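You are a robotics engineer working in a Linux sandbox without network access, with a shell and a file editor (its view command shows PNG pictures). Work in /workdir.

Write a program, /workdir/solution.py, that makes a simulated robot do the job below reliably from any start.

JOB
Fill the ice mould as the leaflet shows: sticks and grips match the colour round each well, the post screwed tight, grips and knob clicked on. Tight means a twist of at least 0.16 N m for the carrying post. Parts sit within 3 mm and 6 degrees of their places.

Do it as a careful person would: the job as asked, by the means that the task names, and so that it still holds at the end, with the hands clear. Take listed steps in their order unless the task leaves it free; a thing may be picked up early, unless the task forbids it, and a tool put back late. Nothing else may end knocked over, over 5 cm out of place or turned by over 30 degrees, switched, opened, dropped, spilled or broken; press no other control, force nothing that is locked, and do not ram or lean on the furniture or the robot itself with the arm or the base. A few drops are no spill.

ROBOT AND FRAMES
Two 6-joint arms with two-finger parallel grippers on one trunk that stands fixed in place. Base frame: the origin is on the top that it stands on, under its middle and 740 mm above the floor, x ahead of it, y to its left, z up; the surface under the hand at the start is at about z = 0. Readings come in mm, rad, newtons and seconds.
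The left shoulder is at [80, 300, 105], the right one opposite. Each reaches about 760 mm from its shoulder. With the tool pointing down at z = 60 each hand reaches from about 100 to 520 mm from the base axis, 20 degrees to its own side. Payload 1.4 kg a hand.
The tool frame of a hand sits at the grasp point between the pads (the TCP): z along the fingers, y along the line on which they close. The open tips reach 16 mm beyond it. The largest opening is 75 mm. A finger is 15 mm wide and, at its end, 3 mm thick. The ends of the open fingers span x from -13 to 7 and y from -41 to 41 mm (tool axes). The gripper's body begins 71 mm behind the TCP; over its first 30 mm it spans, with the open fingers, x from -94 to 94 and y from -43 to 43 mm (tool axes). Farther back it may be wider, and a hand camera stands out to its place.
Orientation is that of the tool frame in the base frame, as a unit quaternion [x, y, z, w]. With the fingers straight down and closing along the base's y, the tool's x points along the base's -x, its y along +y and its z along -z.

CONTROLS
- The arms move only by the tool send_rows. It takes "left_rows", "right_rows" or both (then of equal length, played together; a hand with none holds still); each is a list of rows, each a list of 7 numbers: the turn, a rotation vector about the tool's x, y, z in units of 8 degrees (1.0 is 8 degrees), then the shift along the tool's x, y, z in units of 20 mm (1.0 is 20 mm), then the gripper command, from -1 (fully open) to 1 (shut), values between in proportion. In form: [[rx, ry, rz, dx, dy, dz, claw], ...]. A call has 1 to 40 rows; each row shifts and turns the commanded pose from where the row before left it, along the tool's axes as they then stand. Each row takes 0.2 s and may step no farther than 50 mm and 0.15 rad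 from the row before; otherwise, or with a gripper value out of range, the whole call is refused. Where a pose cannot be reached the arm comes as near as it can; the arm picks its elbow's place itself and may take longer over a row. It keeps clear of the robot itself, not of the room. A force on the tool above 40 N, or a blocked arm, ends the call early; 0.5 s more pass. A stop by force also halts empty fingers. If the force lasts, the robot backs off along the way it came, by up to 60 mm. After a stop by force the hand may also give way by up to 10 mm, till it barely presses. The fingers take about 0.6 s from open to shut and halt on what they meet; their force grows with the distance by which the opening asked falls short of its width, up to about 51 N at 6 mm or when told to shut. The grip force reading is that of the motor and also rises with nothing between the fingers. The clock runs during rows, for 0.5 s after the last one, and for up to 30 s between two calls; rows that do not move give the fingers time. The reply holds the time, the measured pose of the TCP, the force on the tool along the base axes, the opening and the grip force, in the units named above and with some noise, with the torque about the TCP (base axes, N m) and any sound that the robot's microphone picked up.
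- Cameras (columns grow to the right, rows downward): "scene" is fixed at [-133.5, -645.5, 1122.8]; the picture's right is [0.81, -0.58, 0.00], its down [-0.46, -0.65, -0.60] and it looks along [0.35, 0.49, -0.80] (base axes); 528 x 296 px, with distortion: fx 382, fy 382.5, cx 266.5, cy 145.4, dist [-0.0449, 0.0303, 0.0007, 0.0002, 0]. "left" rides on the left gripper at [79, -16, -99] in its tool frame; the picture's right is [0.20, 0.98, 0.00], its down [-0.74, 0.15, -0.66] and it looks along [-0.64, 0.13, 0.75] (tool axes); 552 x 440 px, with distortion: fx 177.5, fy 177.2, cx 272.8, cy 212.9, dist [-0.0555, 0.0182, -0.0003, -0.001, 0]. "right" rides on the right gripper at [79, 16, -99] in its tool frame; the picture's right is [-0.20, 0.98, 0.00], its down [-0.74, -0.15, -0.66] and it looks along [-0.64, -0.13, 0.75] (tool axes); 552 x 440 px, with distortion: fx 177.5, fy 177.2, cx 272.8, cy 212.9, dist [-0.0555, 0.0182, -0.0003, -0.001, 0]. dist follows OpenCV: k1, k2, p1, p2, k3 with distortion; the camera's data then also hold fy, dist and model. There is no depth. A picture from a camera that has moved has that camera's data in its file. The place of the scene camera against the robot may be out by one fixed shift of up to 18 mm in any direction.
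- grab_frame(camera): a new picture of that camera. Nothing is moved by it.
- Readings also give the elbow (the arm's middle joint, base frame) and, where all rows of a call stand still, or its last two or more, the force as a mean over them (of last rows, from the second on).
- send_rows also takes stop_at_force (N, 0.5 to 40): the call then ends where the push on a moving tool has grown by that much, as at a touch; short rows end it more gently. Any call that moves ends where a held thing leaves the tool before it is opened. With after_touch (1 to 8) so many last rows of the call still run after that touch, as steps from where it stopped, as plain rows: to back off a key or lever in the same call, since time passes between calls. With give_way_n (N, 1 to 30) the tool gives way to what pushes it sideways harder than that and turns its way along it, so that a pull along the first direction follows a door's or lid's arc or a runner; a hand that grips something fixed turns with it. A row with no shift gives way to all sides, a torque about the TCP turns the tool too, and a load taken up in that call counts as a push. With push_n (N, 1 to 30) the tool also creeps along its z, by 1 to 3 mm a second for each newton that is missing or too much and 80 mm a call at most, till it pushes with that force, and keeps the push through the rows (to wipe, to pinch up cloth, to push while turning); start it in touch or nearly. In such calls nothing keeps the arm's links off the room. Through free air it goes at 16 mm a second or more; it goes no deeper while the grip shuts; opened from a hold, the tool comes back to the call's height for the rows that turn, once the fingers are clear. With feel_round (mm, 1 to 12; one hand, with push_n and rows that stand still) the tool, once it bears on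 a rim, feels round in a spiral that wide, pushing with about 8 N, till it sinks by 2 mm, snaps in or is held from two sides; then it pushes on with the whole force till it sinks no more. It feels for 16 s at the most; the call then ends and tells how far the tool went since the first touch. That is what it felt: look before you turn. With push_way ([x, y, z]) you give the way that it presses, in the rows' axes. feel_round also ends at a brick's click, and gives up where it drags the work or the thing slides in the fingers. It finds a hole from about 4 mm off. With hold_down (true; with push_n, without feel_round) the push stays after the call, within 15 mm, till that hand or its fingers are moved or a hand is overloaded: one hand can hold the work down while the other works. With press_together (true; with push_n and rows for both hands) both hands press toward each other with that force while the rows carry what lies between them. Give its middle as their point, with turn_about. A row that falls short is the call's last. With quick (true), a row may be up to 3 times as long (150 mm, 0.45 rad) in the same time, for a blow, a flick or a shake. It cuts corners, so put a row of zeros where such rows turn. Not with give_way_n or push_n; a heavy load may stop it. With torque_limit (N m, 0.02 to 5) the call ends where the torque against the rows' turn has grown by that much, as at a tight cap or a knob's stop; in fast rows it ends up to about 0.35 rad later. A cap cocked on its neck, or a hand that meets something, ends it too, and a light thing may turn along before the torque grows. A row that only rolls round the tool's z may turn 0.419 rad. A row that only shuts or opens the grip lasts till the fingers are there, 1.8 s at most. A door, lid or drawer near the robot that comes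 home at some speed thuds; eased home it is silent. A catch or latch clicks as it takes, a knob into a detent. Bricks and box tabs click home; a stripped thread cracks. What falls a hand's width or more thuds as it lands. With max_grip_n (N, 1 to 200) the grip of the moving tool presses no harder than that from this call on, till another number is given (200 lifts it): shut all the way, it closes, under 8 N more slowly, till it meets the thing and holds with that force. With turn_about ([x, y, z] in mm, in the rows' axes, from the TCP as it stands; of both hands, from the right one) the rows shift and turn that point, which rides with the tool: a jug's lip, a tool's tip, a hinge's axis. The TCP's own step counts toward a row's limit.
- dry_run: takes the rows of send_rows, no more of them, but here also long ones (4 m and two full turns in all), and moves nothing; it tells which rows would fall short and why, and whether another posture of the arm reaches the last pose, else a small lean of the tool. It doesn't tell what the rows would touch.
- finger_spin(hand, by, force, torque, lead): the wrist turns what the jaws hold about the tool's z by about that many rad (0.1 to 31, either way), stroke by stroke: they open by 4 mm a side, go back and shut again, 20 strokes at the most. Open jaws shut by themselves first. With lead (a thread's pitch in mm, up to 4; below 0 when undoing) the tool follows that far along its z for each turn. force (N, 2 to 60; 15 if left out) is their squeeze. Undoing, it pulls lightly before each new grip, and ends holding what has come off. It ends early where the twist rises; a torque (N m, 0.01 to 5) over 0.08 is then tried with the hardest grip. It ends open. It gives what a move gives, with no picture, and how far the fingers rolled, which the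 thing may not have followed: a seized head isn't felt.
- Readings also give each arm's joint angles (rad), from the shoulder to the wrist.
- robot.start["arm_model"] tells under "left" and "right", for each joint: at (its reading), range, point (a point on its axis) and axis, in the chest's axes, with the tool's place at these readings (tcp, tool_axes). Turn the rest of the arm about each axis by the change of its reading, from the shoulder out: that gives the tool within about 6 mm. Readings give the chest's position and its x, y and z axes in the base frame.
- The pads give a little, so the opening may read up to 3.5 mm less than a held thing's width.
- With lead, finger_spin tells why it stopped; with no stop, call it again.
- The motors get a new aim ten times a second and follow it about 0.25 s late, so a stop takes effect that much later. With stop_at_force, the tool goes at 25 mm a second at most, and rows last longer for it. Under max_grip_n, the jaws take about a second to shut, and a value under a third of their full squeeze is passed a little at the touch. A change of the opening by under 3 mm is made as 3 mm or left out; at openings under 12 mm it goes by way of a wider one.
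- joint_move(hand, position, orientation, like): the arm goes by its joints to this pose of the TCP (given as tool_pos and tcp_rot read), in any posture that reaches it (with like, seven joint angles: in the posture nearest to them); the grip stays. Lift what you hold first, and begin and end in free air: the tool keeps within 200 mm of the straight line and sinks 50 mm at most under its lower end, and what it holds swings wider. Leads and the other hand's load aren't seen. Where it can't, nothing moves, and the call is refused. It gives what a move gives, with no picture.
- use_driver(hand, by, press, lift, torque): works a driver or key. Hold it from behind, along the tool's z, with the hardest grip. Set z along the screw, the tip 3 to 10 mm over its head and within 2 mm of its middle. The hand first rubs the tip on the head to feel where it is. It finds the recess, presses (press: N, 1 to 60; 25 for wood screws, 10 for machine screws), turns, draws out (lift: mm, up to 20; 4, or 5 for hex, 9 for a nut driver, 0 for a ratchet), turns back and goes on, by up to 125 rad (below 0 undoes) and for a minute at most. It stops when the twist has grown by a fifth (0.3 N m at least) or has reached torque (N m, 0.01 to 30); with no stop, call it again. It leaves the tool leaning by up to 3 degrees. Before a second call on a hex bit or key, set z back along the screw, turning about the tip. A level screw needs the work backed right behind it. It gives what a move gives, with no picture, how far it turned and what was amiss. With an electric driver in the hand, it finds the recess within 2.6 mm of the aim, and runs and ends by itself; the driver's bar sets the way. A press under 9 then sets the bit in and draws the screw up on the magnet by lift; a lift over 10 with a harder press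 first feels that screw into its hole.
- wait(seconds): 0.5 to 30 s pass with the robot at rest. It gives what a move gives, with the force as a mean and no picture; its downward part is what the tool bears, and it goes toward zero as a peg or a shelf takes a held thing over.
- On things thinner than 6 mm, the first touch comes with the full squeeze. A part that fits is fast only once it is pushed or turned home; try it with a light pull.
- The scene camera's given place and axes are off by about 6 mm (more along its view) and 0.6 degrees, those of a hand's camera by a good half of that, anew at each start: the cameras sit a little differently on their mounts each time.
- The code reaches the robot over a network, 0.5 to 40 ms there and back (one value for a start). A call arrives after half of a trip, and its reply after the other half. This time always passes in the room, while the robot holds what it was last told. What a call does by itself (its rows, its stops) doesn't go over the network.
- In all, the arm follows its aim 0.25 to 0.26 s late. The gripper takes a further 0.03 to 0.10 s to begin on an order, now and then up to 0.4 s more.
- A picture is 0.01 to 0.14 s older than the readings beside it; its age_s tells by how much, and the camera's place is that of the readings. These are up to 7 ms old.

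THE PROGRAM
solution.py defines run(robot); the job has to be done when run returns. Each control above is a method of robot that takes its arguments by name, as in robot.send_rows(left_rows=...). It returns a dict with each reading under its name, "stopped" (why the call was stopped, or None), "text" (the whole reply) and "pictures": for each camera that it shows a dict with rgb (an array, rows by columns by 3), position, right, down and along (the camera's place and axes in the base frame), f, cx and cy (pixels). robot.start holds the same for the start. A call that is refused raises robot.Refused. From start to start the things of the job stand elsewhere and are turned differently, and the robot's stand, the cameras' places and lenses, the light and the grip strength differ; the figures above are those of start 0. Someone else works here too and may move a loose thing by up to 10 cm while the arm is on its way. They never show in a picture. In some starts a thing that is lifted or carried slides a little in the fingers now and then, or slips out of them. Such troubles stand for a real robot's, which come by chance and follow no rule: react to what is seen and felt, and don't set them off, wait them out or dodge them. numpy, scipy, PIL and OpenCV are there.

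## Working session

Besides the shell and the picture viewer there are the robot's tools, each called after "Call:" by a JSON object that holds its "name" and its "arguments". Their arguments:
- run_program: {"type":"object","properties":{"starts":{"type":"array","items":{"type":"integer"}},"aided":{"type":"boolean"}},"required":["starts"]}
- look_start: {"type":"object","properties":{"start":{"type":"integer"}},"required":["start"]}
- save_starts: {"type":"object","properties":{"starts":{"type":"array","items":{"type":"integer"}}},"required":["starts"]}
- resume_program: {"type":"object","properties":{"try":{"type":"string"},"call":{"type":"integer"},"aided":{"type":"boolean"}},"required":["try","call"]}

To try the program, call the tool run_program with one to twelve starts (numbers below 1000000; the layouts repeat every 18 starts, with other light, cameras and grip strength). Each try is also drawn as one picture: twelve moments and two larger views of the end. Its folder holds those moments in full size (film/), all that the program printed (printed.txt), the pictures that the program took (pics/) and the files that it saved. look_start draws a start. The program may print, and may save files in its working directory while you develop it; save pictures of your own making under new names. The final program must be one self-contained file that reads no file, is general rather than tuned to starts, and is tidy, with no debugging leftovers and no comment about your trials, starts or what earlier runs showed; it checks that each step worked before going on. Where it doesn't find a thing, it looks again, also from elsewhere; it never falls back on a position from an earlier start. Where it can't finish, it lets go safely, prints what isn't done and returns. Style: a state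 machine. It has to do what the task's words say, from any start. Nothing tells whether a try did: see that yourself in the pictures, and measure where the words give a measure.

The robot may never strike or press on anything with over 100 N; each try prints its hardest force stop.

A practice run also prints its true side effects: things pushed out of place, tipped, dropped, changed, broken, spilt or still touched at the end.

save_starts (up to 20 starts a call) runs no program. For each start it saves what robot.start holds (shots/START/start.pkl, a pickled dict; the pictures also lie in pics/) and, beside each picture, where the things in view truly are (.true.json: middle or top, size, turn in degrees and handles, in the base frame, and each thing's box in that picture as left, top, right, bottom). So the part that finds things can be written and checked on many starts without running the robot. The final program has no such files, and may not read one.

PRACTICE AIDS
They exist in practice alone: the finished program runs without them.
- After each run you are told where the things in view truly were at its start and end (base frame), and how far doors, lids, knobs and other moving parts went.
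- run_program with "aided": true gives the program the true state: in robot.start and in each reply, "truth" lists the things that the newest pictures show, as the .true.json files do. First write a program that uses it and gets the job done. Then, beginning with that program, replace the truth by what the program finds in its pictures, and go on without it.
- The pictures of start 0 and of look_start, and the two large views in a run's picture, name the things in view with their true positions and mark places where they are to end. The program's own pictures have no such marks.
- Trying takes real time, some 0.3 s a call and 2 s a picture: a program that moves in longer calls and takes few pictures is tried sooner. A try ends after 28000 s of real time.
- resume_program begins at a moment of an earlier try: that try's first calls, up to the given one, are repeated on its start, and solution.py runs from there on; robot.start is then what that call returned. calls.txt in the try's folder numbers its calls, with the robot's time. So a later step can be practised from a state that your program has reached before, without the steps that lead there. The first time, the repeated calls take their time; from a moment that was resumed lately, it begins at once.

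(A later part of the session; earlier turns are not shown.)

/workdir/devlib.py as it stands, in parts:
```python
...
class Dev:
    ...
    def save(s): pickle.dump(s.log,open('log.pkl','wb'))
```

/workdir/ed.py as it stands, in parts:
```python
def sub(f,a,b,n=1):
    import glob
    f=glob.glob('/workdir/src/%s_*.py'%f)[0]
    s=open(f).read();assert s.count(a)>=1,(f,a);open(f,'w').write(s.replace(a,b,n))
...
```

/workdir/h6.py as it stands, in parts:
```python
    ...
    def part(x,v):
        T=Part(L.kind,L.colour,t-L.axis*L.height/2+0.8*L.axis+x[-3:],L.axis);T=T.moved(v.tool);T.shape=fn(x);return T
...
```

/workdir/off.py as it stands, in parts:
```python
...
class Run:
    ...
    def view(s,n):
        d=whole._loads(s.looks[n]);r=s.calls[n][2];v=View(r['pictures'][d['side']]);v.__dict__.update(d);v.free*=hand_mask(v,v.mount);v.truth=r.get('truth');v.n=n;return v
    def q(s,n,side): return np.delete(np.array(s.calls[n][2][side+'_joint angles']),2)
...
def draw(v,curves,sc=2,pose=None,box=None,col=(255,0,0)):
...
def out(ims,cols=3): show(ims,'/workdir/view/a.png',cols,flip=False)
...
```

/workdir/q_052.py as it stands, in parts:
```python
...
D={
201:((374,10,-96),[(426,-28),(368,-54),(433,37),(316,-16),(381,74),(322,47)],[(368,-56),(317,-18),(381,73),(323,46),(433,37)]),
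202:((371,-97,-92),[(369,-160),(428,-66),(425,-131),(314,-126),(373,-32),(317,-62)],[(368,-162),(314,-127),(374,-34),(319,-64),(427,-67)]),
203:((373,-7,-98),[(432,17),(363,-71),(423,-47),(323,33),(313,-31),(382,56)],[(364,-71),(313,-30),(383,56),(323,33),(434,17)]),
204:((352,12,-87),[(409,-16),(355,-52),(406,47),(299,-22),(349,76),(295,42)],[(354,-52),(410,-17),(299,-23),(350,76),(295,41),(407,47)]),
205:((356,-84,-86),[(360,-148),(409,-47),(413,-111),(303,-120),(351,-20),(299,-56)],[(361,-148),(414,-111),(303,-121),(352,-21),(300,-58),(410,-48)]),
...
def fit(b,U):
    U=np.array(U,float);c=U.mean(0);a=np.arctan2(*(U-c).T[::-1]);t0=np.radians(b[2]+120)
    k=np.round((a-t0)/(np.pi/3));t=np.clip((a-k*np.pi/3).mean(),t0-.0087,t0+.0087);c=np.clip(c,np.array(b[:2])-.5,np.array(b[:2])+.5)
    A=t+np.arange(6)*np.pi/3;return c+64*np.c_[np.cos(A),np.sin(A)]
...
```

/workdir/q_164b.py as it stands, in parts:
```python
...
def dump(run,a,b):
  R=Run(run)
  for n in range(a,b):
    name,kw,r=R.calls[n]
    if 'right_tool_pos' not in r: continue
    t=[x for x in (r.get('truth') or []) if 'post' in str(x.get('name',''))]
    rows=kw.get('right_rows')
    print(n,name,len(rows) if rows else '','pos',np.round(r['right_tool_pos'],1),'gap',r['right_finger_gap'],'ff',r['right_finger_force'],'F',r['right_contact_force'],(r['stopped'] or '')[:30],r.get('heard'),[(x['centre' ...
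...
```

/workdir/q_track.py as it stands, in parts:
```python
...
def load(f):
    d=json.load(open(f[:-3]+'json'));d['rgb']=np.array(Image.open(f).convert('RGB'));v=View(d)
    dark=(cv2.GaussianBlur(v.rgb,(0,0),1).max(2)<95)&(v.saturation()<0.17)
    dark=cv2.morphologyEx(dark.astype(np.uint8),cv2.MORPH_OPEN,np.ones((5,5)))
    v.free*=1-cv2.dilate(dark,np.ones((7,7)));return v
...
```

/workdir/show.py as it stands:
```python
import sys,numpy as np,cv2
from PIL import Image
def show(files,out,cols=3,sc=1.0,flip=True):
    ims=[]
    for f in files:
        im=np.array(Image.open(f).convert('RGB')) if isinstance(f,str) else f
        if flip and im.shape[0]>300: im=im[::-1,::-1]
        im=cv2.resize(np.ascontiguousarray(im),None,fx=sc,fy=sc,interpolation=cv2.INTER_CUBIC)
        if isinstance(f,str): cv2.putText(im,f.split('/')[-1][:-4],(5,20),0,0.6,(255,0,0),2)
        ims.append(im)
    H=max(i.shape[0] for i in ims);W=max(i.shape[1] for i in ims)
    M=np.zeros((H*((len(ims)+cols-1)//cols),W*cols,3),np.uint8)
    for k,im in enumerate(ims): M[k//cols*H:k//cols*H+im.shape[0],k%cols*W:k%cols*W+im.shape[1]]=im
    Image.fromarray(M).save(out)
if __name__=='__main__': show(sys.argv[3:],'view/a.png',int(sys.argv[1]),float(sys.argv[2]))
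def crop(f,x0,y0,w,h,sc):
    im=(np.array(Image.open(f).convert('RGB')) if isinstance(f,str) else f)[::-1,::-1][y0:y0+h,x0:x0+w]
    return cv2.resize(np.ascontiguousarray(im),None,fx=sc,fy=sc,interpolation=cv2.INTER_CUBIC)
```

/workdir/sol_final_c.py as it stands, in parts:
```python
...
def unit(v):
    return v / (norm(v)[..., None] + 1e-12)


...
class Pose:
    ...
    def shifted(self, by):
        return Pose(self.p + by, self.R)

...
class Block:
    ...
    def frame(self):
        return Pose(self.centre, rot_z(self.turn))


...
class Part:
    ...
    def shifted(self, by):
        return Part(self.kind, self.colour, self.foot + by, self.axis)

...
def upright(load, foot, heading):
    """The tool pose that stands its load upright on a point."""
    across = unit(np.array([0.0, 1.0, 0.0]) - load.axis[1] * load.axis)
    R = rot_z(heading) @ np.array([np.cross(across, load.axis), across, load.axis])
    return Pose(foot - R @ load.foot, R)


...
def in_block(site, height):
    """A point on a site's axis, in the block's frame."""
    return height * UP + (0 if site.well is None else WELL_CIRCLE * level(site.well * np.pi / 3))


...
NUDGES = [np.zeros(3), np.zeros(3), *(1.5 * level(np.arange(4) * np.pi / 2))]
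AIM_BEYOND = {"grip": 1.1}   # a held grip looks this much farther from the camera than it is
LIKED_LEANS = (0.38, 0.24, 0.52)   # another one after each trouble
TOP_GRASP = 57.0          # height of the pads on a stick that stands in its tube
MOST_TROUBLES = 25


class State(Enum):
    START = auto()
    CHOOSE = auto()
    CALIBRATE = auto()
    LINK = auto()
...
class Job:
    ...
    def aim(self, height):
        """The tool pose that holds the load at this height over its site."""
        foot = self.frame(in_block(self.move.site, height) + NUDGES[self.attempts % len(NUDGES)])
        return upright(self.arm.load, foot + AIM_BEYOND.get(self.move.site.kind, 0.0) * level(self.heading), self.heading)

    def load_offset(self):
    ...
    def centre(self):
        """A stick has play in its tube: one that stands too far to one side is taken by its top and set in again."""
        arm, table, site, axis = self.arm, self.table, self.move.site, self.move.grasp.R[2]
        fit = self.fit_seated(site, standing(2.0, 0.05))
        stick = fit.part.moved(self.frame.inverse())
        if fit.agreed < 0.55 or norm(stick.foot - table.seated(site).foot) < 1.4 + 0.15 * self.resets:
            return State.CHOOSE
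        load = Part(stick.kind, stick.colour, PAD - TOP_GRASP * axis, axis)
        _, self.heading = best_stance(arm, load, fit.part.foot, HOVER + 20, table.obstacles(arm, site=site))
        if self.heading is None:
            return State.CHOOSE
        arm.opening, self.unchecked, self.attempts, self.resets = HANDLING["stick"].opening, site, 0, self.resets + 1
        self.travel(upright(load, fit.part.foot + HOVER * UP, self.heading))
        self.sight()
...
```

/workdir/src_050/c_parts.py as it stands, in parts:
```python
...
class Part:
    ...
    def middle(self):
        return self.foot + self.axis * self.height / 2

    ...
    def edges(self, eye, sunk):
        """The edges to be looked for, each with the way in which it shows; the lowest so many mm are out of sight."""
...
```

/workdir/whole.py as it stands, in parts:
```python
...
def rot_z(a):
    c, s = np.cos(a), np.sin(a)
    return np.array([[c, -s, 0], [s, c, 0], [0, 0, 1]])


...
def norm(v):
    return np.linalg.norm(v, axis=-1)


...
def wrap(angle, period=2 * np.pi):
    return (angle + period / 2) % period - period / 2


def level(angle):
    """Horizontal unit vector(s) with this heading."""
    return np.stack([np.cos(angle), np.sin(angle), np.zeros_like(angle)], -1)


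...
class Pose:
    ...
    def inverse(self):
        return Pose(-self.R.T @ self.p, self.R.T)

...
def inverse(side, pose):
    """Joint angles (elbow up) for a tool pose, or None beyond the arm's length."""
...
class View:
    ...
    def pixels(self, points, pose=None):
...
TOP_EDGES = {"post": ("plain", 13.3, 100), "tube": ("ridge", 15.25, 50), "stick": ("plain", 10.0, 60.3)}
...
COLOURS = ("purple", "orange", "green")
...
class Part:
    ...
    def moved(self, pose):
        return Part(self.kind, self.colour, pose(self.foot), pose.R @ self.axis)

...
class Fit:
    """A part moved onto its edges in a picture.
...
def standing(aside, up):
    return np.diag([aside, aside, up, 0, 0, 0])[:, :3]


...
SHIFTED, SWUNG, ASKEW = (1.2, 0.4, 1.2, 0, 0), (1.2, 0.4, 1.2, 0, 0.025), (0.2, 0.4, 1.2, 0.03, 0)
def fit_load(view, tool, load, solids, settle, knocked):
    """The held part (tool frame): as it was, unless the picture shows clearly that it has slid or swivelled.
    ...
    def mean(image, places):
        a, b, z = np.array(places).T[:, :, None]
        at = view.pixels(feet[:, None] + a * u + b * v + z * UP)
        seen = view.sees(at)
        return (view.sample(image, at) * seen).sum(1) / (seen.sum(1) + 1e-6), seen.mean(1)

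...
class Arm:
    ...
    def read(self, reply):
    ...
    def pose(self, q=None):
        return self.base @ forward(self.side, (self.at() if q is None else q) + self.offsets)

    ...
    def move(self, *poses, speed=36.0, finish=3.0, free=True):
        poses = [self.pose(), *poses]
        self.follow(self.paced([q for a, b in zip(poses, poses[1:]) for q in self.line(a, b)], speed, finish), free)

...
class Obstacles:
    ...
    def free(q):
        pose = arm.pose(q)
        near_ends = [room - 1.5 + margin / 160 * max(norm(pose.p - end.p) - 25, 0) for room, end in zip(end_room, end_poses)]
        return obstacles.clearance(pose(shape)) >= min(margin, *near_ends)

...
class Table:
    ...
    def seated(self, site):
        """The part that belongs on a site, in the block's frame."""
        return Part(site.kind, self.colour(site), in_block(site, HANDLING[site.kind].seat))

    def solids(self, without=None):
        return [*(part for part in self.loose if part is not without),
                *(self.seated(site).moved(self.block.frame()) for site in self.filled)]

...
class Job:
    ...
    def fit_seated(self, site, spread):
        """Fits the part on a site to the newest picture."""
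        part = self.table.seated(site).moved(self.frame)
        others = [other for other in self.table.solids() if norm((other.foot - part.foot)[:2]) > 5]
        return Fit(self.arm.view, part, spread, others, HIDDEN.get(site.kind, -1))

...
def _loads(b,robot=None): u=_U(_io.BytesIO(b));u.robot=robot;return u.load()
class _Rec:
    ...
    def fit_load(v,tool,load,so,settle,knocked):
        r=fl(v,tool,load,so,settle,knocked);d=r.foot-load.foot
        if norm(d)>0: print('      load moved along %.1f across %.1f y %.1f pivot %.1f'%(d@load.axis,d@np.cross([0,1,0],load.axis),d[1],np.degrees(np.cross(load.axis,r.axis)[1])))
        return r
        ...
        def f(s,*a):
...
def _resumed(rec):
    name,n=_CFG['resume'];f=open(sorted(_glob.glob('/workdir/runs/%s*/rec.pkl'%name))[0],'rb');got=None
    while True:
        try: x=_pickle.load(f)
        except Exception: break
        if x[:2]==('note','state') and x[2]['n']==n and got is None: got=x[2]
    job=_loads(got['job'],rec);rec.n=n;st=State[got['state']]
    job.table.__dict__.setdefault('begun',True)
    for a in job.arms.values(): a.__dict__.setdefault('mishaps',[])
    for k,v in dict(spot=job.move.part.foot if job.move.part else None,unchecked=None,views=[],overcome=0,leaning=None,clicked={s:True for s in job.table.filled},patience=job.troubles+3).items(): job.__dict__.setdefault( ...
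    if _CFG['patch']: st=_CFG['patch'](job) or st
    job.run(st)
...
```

```bash
cd /workdir && cat > q_tail.py <<'E'
"""stick offsets in the placing heading's frame: seen at the last CENTRE, true then, true at the end"""
from off import *
import os
rows=[]
for d in sorted(sum((glob.glob('runs/%s*'%p) for p in sys.argv[1:]),[])):
    R=Run(os.path.basename(d));st=R.states
    TT=[(n,c[2]['truth']) for n,c in R.calls.items() if c[2].get('truth')]
    if not TT: continue
    last={}
    for i,s in enumerate(st[:-1]):
        if s['state']=='CENTRE' and st[i+1]['state']=='CHOOSE': last[whole._loads(s['job']).move.site.well]=s
    for well,s in last.items():
        j=whole._loads(s['job']);n=max(k for k in R.looks if k<=s['n']);j.arm.view=R.view(n);f=j.fit_seated(j.move.site,standing(2,.05))
        seen=f.part.foot-j.table.seated(j.move.site).moved(j.frame).foot
        h=j.heading if j.heading is not None else np.arctan2(*(f.part.foot-j.arm.foot)[1::-1])
        def true(lo,hi,pick,kind='stick'):
            o=[]
            for m,T in TT:
                if not lo<=m<=hi: continue
                b=[t for t in T if 'block' in t['name']]
                if not b: continue
                b=b[0];turn=j.table.block.turn+wrap(np.radians(b['yaw']+120)-j.table.block.turn,np.pi/3);w=np.array(b['centre'][:2])+64*level(turn+well*np.pi/3)[:2]
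                o+=[np.array(t['centre'][:2])-w for t in T if kind in t['name'] and 'tray' not in t['name'] and norm(np.array(t['centre'][:2])-w)<10 and t['centre'][2]<48]
            return (rot_z(-h)[:2,:2]@o[pick]) if o else np.array([np.nan]*2)
        rows.append([*(rot_z(-h)@seen)[:2],*true(n,1e9,0),*true(n,1e9,-1),*true(n,1e9,0,'tube'),*true(n,1e9,-1,'tube'),j.resets,f.agreed,COLOURS.index(f.part.colour),int(d.split('start')[1]),well,j.arm.side=='left'])
x=np.array(rows,float);np.save('/tmp/tail_%s.npy'%sys.argv[1],x)
E
(OMP_NUM_THREADS=1 python3 q_tail.py 051 & OMP_NUM_THREADS=1 python3 q_tail.py 046; wait; OMP_NUM_THREADS=1 python3 q_tail.py 042) 2>&1 | tail -5; python3 - <<'E'
import numpy as np
np.set_printoptions(precision=2,suppress=True,linewidth=200)
for r in ('042','046','051'):
    x=np.load('/tmp/tail_%s.npy'%r);n=np.linalg.norm
    print(r,len(x),'seen',np.nanmean(x[:,:2],0),np.nanstd(x[:,:2],0),'then',np.nanmean(x[:,2:4],0),np.nanstd(x[:,2:4],0),'end',np.nanmean(x[:,4:6],0),np.nanstd(x[:,4:6],0),'end>2.2',(n(x[:,4:6],axis=1)>2.2).sum(),'resets',x[:,10].mean())
    for c in range(3):
        m=x[:,12]==c;print('   ',c,'then-seen',np.nanmean(x[m,2:4]-x[m,:2],0),np.nanstd(x[m,2:4]-x[m,:2],0),'end-then',np.nanmean(x[m,4:6]-x[m,2:4],0),np.nanstd(x[m,4:6]-x[m,2:4],0))
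    print(x[n(x[:,4:6],axis=1)>2.2])
exec(open('/workdir/q_052.py').read().split('for s,(b')[0])
O=[]
for s,(b,U,S) in D.items():
    W=fit(b,U)
    for p in S:
        w=W[n(W-p,axis=1).argmin()];h=w-[80,300];h/=n(h);O.append([(p-w)@h,(p-w)@[-h[1],h[0]]])
O=np.array(O);print('052',O.mean(0),O.std(0))
E
```

```text
042 72 seen [-0.08 -0.  ] [0.74 0.61] then [-0.06  0.21] [0.93 0.76] end [0.22 0.16] [1.06 0.76] end>2.2 6 resets 0.6111111111111112
    0 then-seen [-0.1   0.17] [0.71 0.33] end-then [ 0.25 -0.  ] [0.67 0.49]
    1 then-seen [0.43 0.27] [0.5  0.49] end-then [ 0.3  -0.05] [0.48 0.58]
    2 then-seen [-0.29  0.2 ] [0.6  0.36] end-then [ 0.29 -0.1 ] [0.41 0.44]
[[  0.69   1.09   1.54   2.01   1.54   2.01  -0.31  -0.35  -0.31  -0.35   0.     0.95   1.   137.     0.     1.  ]
 [  0.66  -1.01   1.14  -0.81   2.04  -1.25   0.24  -0.37   0.24  -0.37   0.     0.81   0.   137.     4.     1.  ]
 [ -1.27  -0.73  -2.27  -0.76  -2.27  -0.76  -0.85  -0.66  -0.85  -0.66   0.     0.9    0.    84.     1.     1.  ]
 [  0.26  -1.93   0.64  -1.4    1.53  -1.86  -1.13  -0.47  -0.25  -0.93   2.     0.9    0.    84.     4.     1.  ]
 [ -1.37  -0.27  -2.55  -0.38  -2.55  -0.38  -1.14  -0.42  -1.14  -0.42   0.     0.84   0.    87.     1.     1.  ]
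 [  0.78  -0.68   1.16  -0.76   2.1   -1.11  -0.72  -0.07   0.22  -0.41   1.     0.75   2.    93.     4.     1.  ]]
046 66 seen [ 0.18 -0.19] [0.66 0.62] then [ 0.26 -0.  ] [0.87 0.78] end [0.37 0.24] [0.87 0.89] end>2.2 3 resets 0.6363636363636364
    0 then-seen [0.03 0.04] [0.6  0.41] end-then [-0.05  0.33] [0.52 0.4 ]
    1 then-seen [0.48 0.35] [0.51 0.5 ] end-then [0.19 0.14] [0.47 0.67]
    2 then-seen [-0.29  0.2 ] [0.48 0.53] end-then [0.22 0.26] [0.52 0.62]
[[  0.86   0.68   2.24   0.99   2.24   0.99   0.47   0.05   0.89   1.4    0.     0.89   1.   160.     5.     1.  ]
 [  0.71   1.31   0.52   1.6   -0.26   2.22  -0.11   0.82  -0.11   0.82   1.     0.84   0.   161.     1.     1.  ]
 [ -1.21  -0.25  -0.48   1.06  -0.64   2.46  -0.31  -0.35  -0.48   1.06   0.     0.96   1.   162.     0.     1.  ]]
051 72 seen [ 0.17 -0.09] [0.69 0.5 ] then [ 0.2  -0.05] [0.85 0.66] end [ 0.52 -0.02] [0.89 0.7 ] end>2.2 3 resets 0.7777777777777778
    0 then-seen [-0.03 -0.03] [0.72 0.35] end-then [0.14 0.08] [0.53 0.39]
    1 then-seen [0.52 0.05] [0.57 0.44] end-then [0.38 0.12] [0.57 0.47]
    2 then-seen [-0.4   0.09] [0.65 0.4 ] end-then [ 0.44 -0.11] [0.62 0.57]
[[  0.82   0.55   2.23   0.42   2.23   0.42   0.83   0.6    0.83   0.6    2.     0.89   1.   170.     0.     0.  ]
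 [  0.86   0.78   0.05   1.54  -0.66   2.24  -0.64   0.83  -0.64   0.83   0.     0.78   0.   170.     1.     1.  ]
 [  0.74   0.06   1.4   -0.16   2.27  -0.67  -0.32   0.85   0.04  -0.51   0.     0.85   1.   175.     5.     1.  ]]
052 [0.71 0.14] [0.84 0.83]
```

```bash
cd /workdir && cat > q_tail2.py <<'E'
"""every stick placement: seen and true offset in the placing heading's frame"""
from off import *
import os
rows=[]
for d in sorted(sum((glob.glob('runs/%s*'%p) for p in sys.argv[1:]),[])):
    R=Run(os.path.basename(d));st=R.states
    TT=[(n,c[2]['truth']) for n,c in R.calls.items() if c[2].get('truth')]
    for i,s in enumerate(st[:-1]):
        if s['state']!='CENTRE' or st[i-2]['state']!='RELEASE': continue
        j=whole._loads(s['job']);n=max(k for k in R.looks if k<=s['n']);v=j.arm.view=R.view(n);f=j.fit_seated(j.move.site,standing(2,.05));well=j.move.site.well
        seen=f.part.foot-j.table.seated(j.move.site).moved(j.frame).foot;h=j.heading
        T=v.truth;b=[t for t in T if 'block' in t['name']]
        if not b: continue
        b=b[0];turn=j.table.block.turn+wrap(np.radians(b['yaw']+120)-j.table.block.turn,np.pi/3);w=np.array(b['centre'][:2])+64*level(turn+well*np.pi/3)[:2]
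        o=[np.array(t['centre'][:2])-w for t in T if 'stick' in t['name'] and norm(np.array(t['centre'][:2])-w)<10]
        if not o: continue
        rad=rot_z(-h)@level(turn+well*np.pi/3)
        rows.append([*(rot_z(-h)@seen)[:2],*(rot_z(-h)[:2,:2]@o[0]),j.resets,f.agreed,COLOURS.index(f.part.colour),int(d.split('start')[1]),well,j.arm.side=='left',*rad[:2]])
np.save('/tmp/tail2_%s.npy'%sys.argv[1],np.array(rows,float))
E
(OMP_NUM_THREADS=1 python3 q_tail2.py 051 & OMP_NUM_THREADS=1 python3 q_tail2.py 046; wait) 2>&1 | tail -5; python3 - <<'E'
import numpy as np
np.set_printoptions(precision=2,suppress=True,linewidth=200)
x=np.vstack([np.load('/tmp/tail2_%s.npy'%r) for r in('046','051')]);n=np.linalg.norm
for lab,k in(('first',x[:,4]==0),('again',x[:,4]>0)):
    for c in range(3):
        m=k&(x[:,6]==c);print(lab,c,m.sum(),'seen',x[m,:2].mean(0),x[m,:2].std(0),'true',x[m,2:4].mean(0),x[m,2:4].std(0),'true-seen',(x[m,2:4]-x[m,:2]).mean(0),(x[m,2:4]-x[m,:2]).std(0))
e=x[:,2:4]-x[:,:2]
A=np.c_[np.eye(3)[x[:,6].astype(int)],x[:,10],x[:,11],x[:,0],x[:,1]]
for a in(0,1):
    c=np.linalg.lstsq(A,e[:,a],rcond=None)[0];print('axis',a,'colour x3, radial x,y, seen x,y',c,'resid',(e[:,a]-A@c).std())
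for w in range(6):
    m=x[:,8]==w;print(w,m.sum(),x[m,6].mean(),e[m].mean(0),x[m,10:12].mean(0))
E
```

```text
first 0 46 seen [ 0.35 -0.42] [1.27 0.75] true [ 0.3  -0.35] [1.39 0.83] true-seen [-0.05  0.08] [0.72 0.43]
first 1 46 seen [-0.2  -0.05] [0.95 0.75] true [0.33 0.13] [1.   0.81] true-seen [0.54 0.18] [0.53 0.5 ]
first 2 46 seen [ 1.94 -0.08] [0.78 0.52] true [ 1.49 -0.  ] [0.89 0.78] true-seen [-0.45  0.08] [0.54 0.52]
again 0 31 seen [ 0.72 -0.25] [1.2  0.76] true [ 0.65 -0.28] [1.28 0.79] true-seen [-0.07 -0.03] [0.57 0.38]
again 1 18 seen [-0.03  0.17] [1.14 0.86] true [0.46 0.46] [1.36 0.99] true-seen [0.49 0.29] [0.5  0.45]
again 2 46 seen [ 0.14 -0.29] [1.13 0.76] true [-0.18 -0.07] [1.21 0.95] true-seen [-0.31  0.22] [0.51 0.47]
axis 0 colour x3, radial x,y, seen x,y [-0.04  0.5  -0.36 -0.04 -0.28 -0.02 -0.04] resid 0.5292514369207064
axis 1 colour x3, radial x,y, seen x,y [-0.    0.23  0.11  0.06  0.09  0.03 -0.05] resid 0.46210413162912495
0 37 0.5405405405405406 [0.18 0.26] [0.3  0.68]
1 45 0.9333333333333333 [-0.47  0.13] [-0.27  0.88]
2 37 1.6486486486486487 [-0.1   0.18] [-0.85  0.28]
3 33 0.45454545454545453 [ 0.33 -0.  ] [-0.43 -0.78]
4 41 1.1219512195121952 [0.05 0.02] [ 0.42 -0.76]
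5 40 1.6 [-0.01  0.19] [ 0.69 -0.38]
```

```bash
cd /workdir && sed -n 260,290p src/c_parts.py; cat > q_green.py <<'E'
from off import *
ims=[]
R=Run('051_start172');st=R.states;got=set()
for i,s in enumerate(st[:-1]):
    if s['state']=='CARRY' and st[i-1]['state']=='PICK':
        j=whole._loads(s['job']);a=j.arm
        if a.load.kind!='stick' or a.load.colour in got: continue
        got.add(a.load.colour);n=max(k for k in R.looks if k<=s['n']);v=R.view(n)
        p=a.load.moved(v.pose@v.mount.inverse());c=v.pixels(p.middle())
        ims.append(draw(v,[],5,box=(*c,70,70)));ims.append(draw(v,[e[1][0][::2] for e in p.edges(v.pose.p,-1)],5,box=(*c,70,70)))
out(ims[::2]+ims[1::2],3)
E
OMP_NUM_THREADS=1 python3 q_green.py
```

```text
        return fit.part.moved(tool.inverse())

    if not fills(load, view.gap):   # it has slipped on to a thinner end, and may hang askew
        fits = [fit(slide, angle, [1.5, 0.6, 1.5, 0.02, 0.05]) for slide in slides(load, view.gap) for angle in (0, 0.06, -0.06)]
        return in_hand(max(fits, key=lambda fit: (fit.agreed + fit.ends_agreed) * fills(in_hand(fit), view.gap)))
    fits = [fit(slide, 0, settle or [0.6, 0.4, 1.2, 0, 0]) for slide in slides(load, view.gap)]
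    stay, best = fits[0], max(fits, key=lambda fit: fit.ends_agreed * (fit.shown > 0.33))
    if best.shown > 0.33 and best.ends_agreed > max(0.5, stay.ends_agreed + 0.25):
        return in_hand(best)
    if settle:
        return in_hand(stay) if stay.agreed > 0.62 else load
    best = max((fit(0, angle, [0.3, 0.4, 1.0, 0, 0.05]) for angle in (0, 0.06, -0.06)), key=lambda fit: fit.agreed)
    needed = max(0.75, stay.agreed + (-0.02 if knocked else 0.2))
    return in_hand(best) if best.shown > 0.48 and best.agreed > needed and norm(best.part.foot - part.foot) > 1.2 else load


def ring_colours(view, frame, solids):
    """For each well, how much of its ring in the picture has each of the colours."""
    hues = np.array([LOOKS["grip", colour][0] for colour in COLOURS])
    hues, votes = unit(hues - hues.mean(1, keepdims=True)), np.zeros((6, 3))
    for k in range(6):
        points = frame(WELL_CIRCLE * level(k * np.pi / 3) + 21.5 * level(np.arange(24) * np.pi / 12))
        at = view.pixels(points)
        rgb = view.sample(view.rgb, at)[view.shows(points, at, solids, 2.0)]
        votes[k] = (unit(rgb - rgb.mean(1, keepdims=True)) @ hues.T > 0.8).sum(0) / len(points)
    return votes


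def standout(view, kind, colour, feet):
    """How well a part standing on each of the feet would stand out in the picture, and how far that counts."""
    radius, low, high = {"post": (13.6, 100, 100), "stick": (10.7, 14, 56), "knob": (21, 27, 31)}.get(kind, max(SHAPES[kind]))
```

View /workdir/view/a.png

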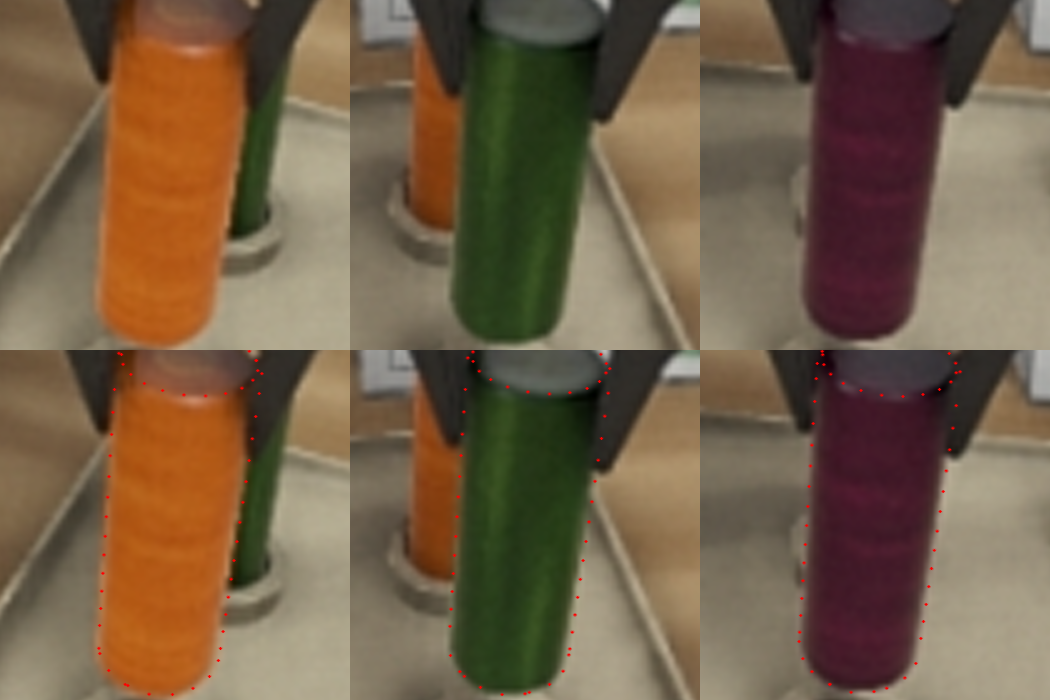

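```bash
cd /workdir && cat > mk_sticks.py <<'E'
from off import *
import os
H=[];S=[]
def slim(v):
    v.rgb=v.rgb.astype(np.float16);v.free=v.free.astype(np.uint8);v.truth=None;return v
for d in sorted(glob.glob('runs/%s*'%sys.argv[1])):
    R=Run(os.path.basename(d));st=R.states;pend=None
    for i,s in enumerate(st[:-1]):
        if s['state']=='CARRY' and st[i-1]['state']=='PICK':
            j=whole._loads(s['job']);a=j.arm;pend=None
            if a.load.kind!='stick': continue
            n=max(k for k in R.looks if k<=s['n']);v=R.view(n);tool=v.pose@v.mount.inverse()
            pend=dict(view=slim(v),tool=tool,load=a.load,solids=j.table.solids())
        if s['state']=='CENTRE' and st[i-2]['state']=='RELEASE':
            j=whole._loads(s['job']);n=max(k for k in R.looks if k<=s['n']);v=R.view(n);well=j.move.site.well;h=j.heading
            T=v.truth;b=[t for t in T if 'block' in t['name']]
            if not b: continue
            b=b[0];turn=j.table.block.turn+wrap(np.radians(b['yaw']+120)-j.table.block.turn,np.pi/3);w=np.array(b['centre'][:2])+64*level(turn+well*np.pi/3)[:2]
            o=[np.array(t['centre'][:2])-w for t in T if 'stick' in t['name'] and norm(np.array(t['centre'][:2])-w)<10]
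            if not o: continue
            true=rot_z(-h)[:2,:2]@o[0];part=j.table.seated(j.move.site).moved(j.frame)
            S.append(dict(view=slim(v),part=part,others=[q for q in j.table.solids() if norm((q.foot-part.foot)[:2])>5],h=h,true=true))
            if pend and j.resets==0: pend['true']=true;H.append(pend)
            pend=None
pickle.dump((H,S),open('/tmp/sticks_%s.pkl'%sys.argv[1],'wb'));print(len(H),len(S))
E
(OMP_NUM_THREADS=1 python3 mk_sticks.py 051 & OMP_NUM_THREADS=1 python3 mk_sticks.py 046; wait) 2>&1 | tail -5
cat > q_top.py <<'E'
from off import *
H,S=[sum(x,[]) for x in zip(*[pickle.load(open('/tmp/sticks_%s.pkl'%r,'rb')) for r in('046','051')])]
def wake(d):
    import copy;v=copy.copy(d['view']);v.rgb=v.rgb.astype(np.float32);v.free=v.free.astype(np.float32);return v
def test(c,r,hh):
    whole.TOP_EDGES['stick']=('plain',r,hh);E=[];F=[]
    for d in S:
        if d['part'].colour!=c: continue
        f=Fit(wake(d),d['part'],standing(2,.05),d['others'],48);E.append([*(d['true']-(rot_z(-d['h'])@(f.part.foot-d['part'].foot))[:2]),f.agreed])
    for d in H:
        if d['load'].colour!=c: continue
        L=d['load'];new=fit_load(wake(d),d['tool'],L,d['solids'],SWUNG,False);way=np.cross(L.axis,[0,1,0]);way*=np.sign((d['tool'].R@way)[:2]@(d['tool'].p-d['view'].pose.p)[:2])
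        F.append((new.foot-L.foot)@way)
    return np.array(E),np.array(F),np.array([d['true'][0] for d in H if d['load'].colour==c])
for c in sys.argv[1:]:
    base=test(c,10,60.3)[1]
    for r,hh in((10,60.3),(9.3,60.3),(8.7,60.3),(10.5,60.3),(10,59.6),(10,61),(9.3,61),(9.3,59.6)):
        E,F,T=test(c,r,hh);t=T-(F-base);print(c,r,hh,'seated true-seen',E[:,:2].mean(0),E[:,:2].std(0),'agreed %.2f'%E[:,2].mean(),'first placing %.2f +- %.2f'%(t.mean(),t.std()),flush=True)
E
(OMP_NUM_THREADS=1 python3 q_top.py green > /tmp/a.txt & OMP_NUM_THREADS=1 python3 q_top.py orange purple > /tmp/b.txt; wait); cat /tmp/a.txt /tmp/b.txt
```

```text
66 106
72 127
green 10 60.3 seated true-seen [-0.38  0.15] [0.53 0.5 ] agreed 0.78 first placing 1.49 +- 0.89
green 9.3 60.3 seated true-seen [-0.24  0.15] [0.52 0.48] agreed 0.87 first placing 1.19 +- 1.15
green 8.7 60.3 seated true-seen [-0.17  0.15] [0.52 0.48] agreed 0.92 first placing 0.96 +- 1.30
green 10.5 60.3 seated true-seen [-0.48 -0.05] [0.56 0.73] agreed 0.65 first placing 1.54 +- 0.95
green 10 59.6 seated true-seen [-2.26 -0.12] [0.49 0.49] agreed 0.84 first placing 1.87 +- 0.96
green 10 61 seated true-seen [0.22 0.2 ] [0.76 0.51] agreed 0.66 first placing 0.88 +- 1.00
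green 9.3 61 seated true-seen [0.49 0.24] [0.62 0.48] agreed 0.73 first placing 1.17 +- 1.15
green 9.3 59.6 seated true-seen [-1.52 -0.02] [2.07 0.52] agreed 0.82 first placing 2.08 +- 1.08
orange 10 60.3 seated true-seen [0.52 0.21] [0.52 0.49] agreed 0.92 first placing 0.33 +- 1.00
orange 9.3 60.3 seated true-seen [0.5  0.19] [1.01 0.61] agreed 0.67 first placing 0.11 +- 1.09
orange 8.7 60.3 seated true-seen [1.18 0.23] [1.83 0.7 ] agreed 0.50 first placing -0.27 +- 0.98
orange 10.5 60.3 seated true-seen [0.49 0.2 ] [0.5  0.49] agreed 0.94 first placing 0.54 +- 0.95
orange 10 59.6 seated true-seen [0.36 0.2 ] [0.57 0.52] agreed 0.90 first placing 0.81 +- 1.01
orange 10 61 seated true-seen [1.06 0.3 ] [0.54 0.49] agreed 0.93 first placing -0.13 +- 0.93
orange 9.3 61 seated true-seen [0.36 0.24] [0.83 0.56] agreed 0.70 first placing 0.12 +- 1.35
orange 9.3 59.6 seated true-seen [-0.3   0.12] [0.74 0.52] agreed 0.97 first placing 0.88 +- 1.25
purple 10 60.3 seated true-seen [-0.06  0.03] [0.66 0.42] agreed 0.85 first placing 0.30 +- 1.39
purple 9.3 60.3 seated true-seen [-0.22  0.03] [0.7  0.41] agreed 0.77 first placing 0.04 +- 1.39
purple 8.7 60.3 seated true-seen [-0.39  0.01] [0.95 0.44] agreed 0.63 first placing -0.23 +- 1.28
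purple 10.5 60.3 seated true-seen [0.12 0.05] [0.62 0.42] agreed 0.89 first placing 0.70 +- 1.31
purple 10 59.6 seated true-seen [-0.33 -0.01] [0.65 0.42] agreed 0.83 first placing 0.77 +- 1.25
purple 10 61 seated true-seen [0.43 0.1 ] [0.67 0.42] agreed 0.88 first placing 0.31 +- 1.48
purple 9.3 61 seated true-seen [0.27 0.09] [0.7  0.41] agreed 0.81 first placing 0.63 +- 1.56
purple 9.3 59.6 seated true-seen [-0.38 -0.  ] [0.69 0.42] agreed 0.98 first placing 1.02 +- 2.44
```

```bash
cd /workdir && rm -f /tmp/sticks_*.pkl && cat ed.py && python3 - <<'E'
from ed import sub
sub('t','''AIM_BEYOND = {"grip": 1.1}   # a held grip looks this much farther from the camera than it is
''','')
sub('t','''MOST_TROUBLES = 25
''','''MOST_TROUBLES = 25

# How much farther from the camera than it is a part looks: in the fingers, more so when held by its side, and in its tube.
HELD_BEYOND = {"grip": 1.1, "stick": -0.6}
SWUNG_BEYOND = {"green stick": -1.2}
SEATED_BEYOND = {"purple": -0.3, "orange": -0.8, "green": 0.1}
''')
sub('t','''        foot = self.frame(in_block(self.move.site, height) + NUDGES[self.attempts % len(NUDGES)])
        return upright(self.arm.load, foot + AIM_BEYOND.get(self.move.site.kind, 0.0) * level(self.heading), self.heading)
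''','''        load, foot = self.arm.load, self.frame(in_block(self.move.site, height) + NUDGES[self.attempts % len(NUDGES)])
        beyond = HELD_BEYOND.get(load.kind, 0.0) + (0.0 if self.resets else SWUNG_BEYOND.get(str(load), 0.0))
        return upright(load, foot + beyond * level(self.heading), self.heading)
''')
sub('t','''        stick = fit.part.moved(self.frame.inverse())
''','''        away = unit((fit.part.foot - arm.view.pose.p) * [1, 1, 0])
        stick = fit.part.shifted(-SEATED_BEYOND[fit.part.colour] * away).moved(self.frame.inverse())
''')
E
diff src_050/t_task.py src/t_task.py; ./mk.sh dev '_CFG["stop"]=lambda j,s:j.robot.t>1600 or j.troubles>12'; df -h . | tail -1
```

```text
def sub(f,a,b,n=1):
    import glob
    f=glob.glob('/workdir/src/%s_*.py'%f)[0]
    s=open(f).read();assert s.count(a)>=1,(f,a);open(f,'w').write(s.replace(a,b,n))
def between(f,a,b,new):
    import glob
    f=glob.glob('/workdir/src/%s_*.py'%f)[0]
    s=open(f).read();i=s.index(a);j=s.index(b,i+1) if b else len(s);open(f,'w').write(s[:i]+new+s[j:])
8d7
< AIM_BEYOND = {"grip": 1.1}   # a held grip looks this much farther from the camera than it is
12a12,16
> # How much farther from the camera than it is a part looks: in the fingers, more so when held by its side, and in its tube.
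> HELD_BEYOND = {"grip": 1.1, "stick": -0.6}
> SWUNG_BEYOND = {"green stick": -1.2}
> SEATED_BEYOND = {"purple": -0.3, "orange": -0.8, "green": 0.1}
> 
116,117c120,122
<         foot = self.frame(in_block(self.move.site, height) + NUDGES[self.attempts % len(NUDGES)])
<         return upright(self.arm.load, foot + AIM_BEYOND.get(self.move.site.kind, 0.0) * level(self.heading), self.heading)
---
>         load, foot = self.arm.load, self.frame(in_block(self.move.site, height) + NUDGES[self.attempts % len(NUDGES)])
>         beyond = HELD_BEYOND.get(load.kind, 0.0) + (0.0 if self.resets else SWUNG_BEYOND.get(str(load), 0.0))
>         return upright(load, foot + beyond * level(self.heading), self.heading)
424c429,430
<         stick = fit.part.moved(self.frame.inverse())
---
>         away = unit((fit.part.foot - arm.view.pose.p) * [1, 1, 0])
>         stick = fit.part.shifted(-SEATED_BEYOND[fit.part.colour] * away).moved(self.frame.inverse())
/dev/vda        252G   43G   40G  52% /
```

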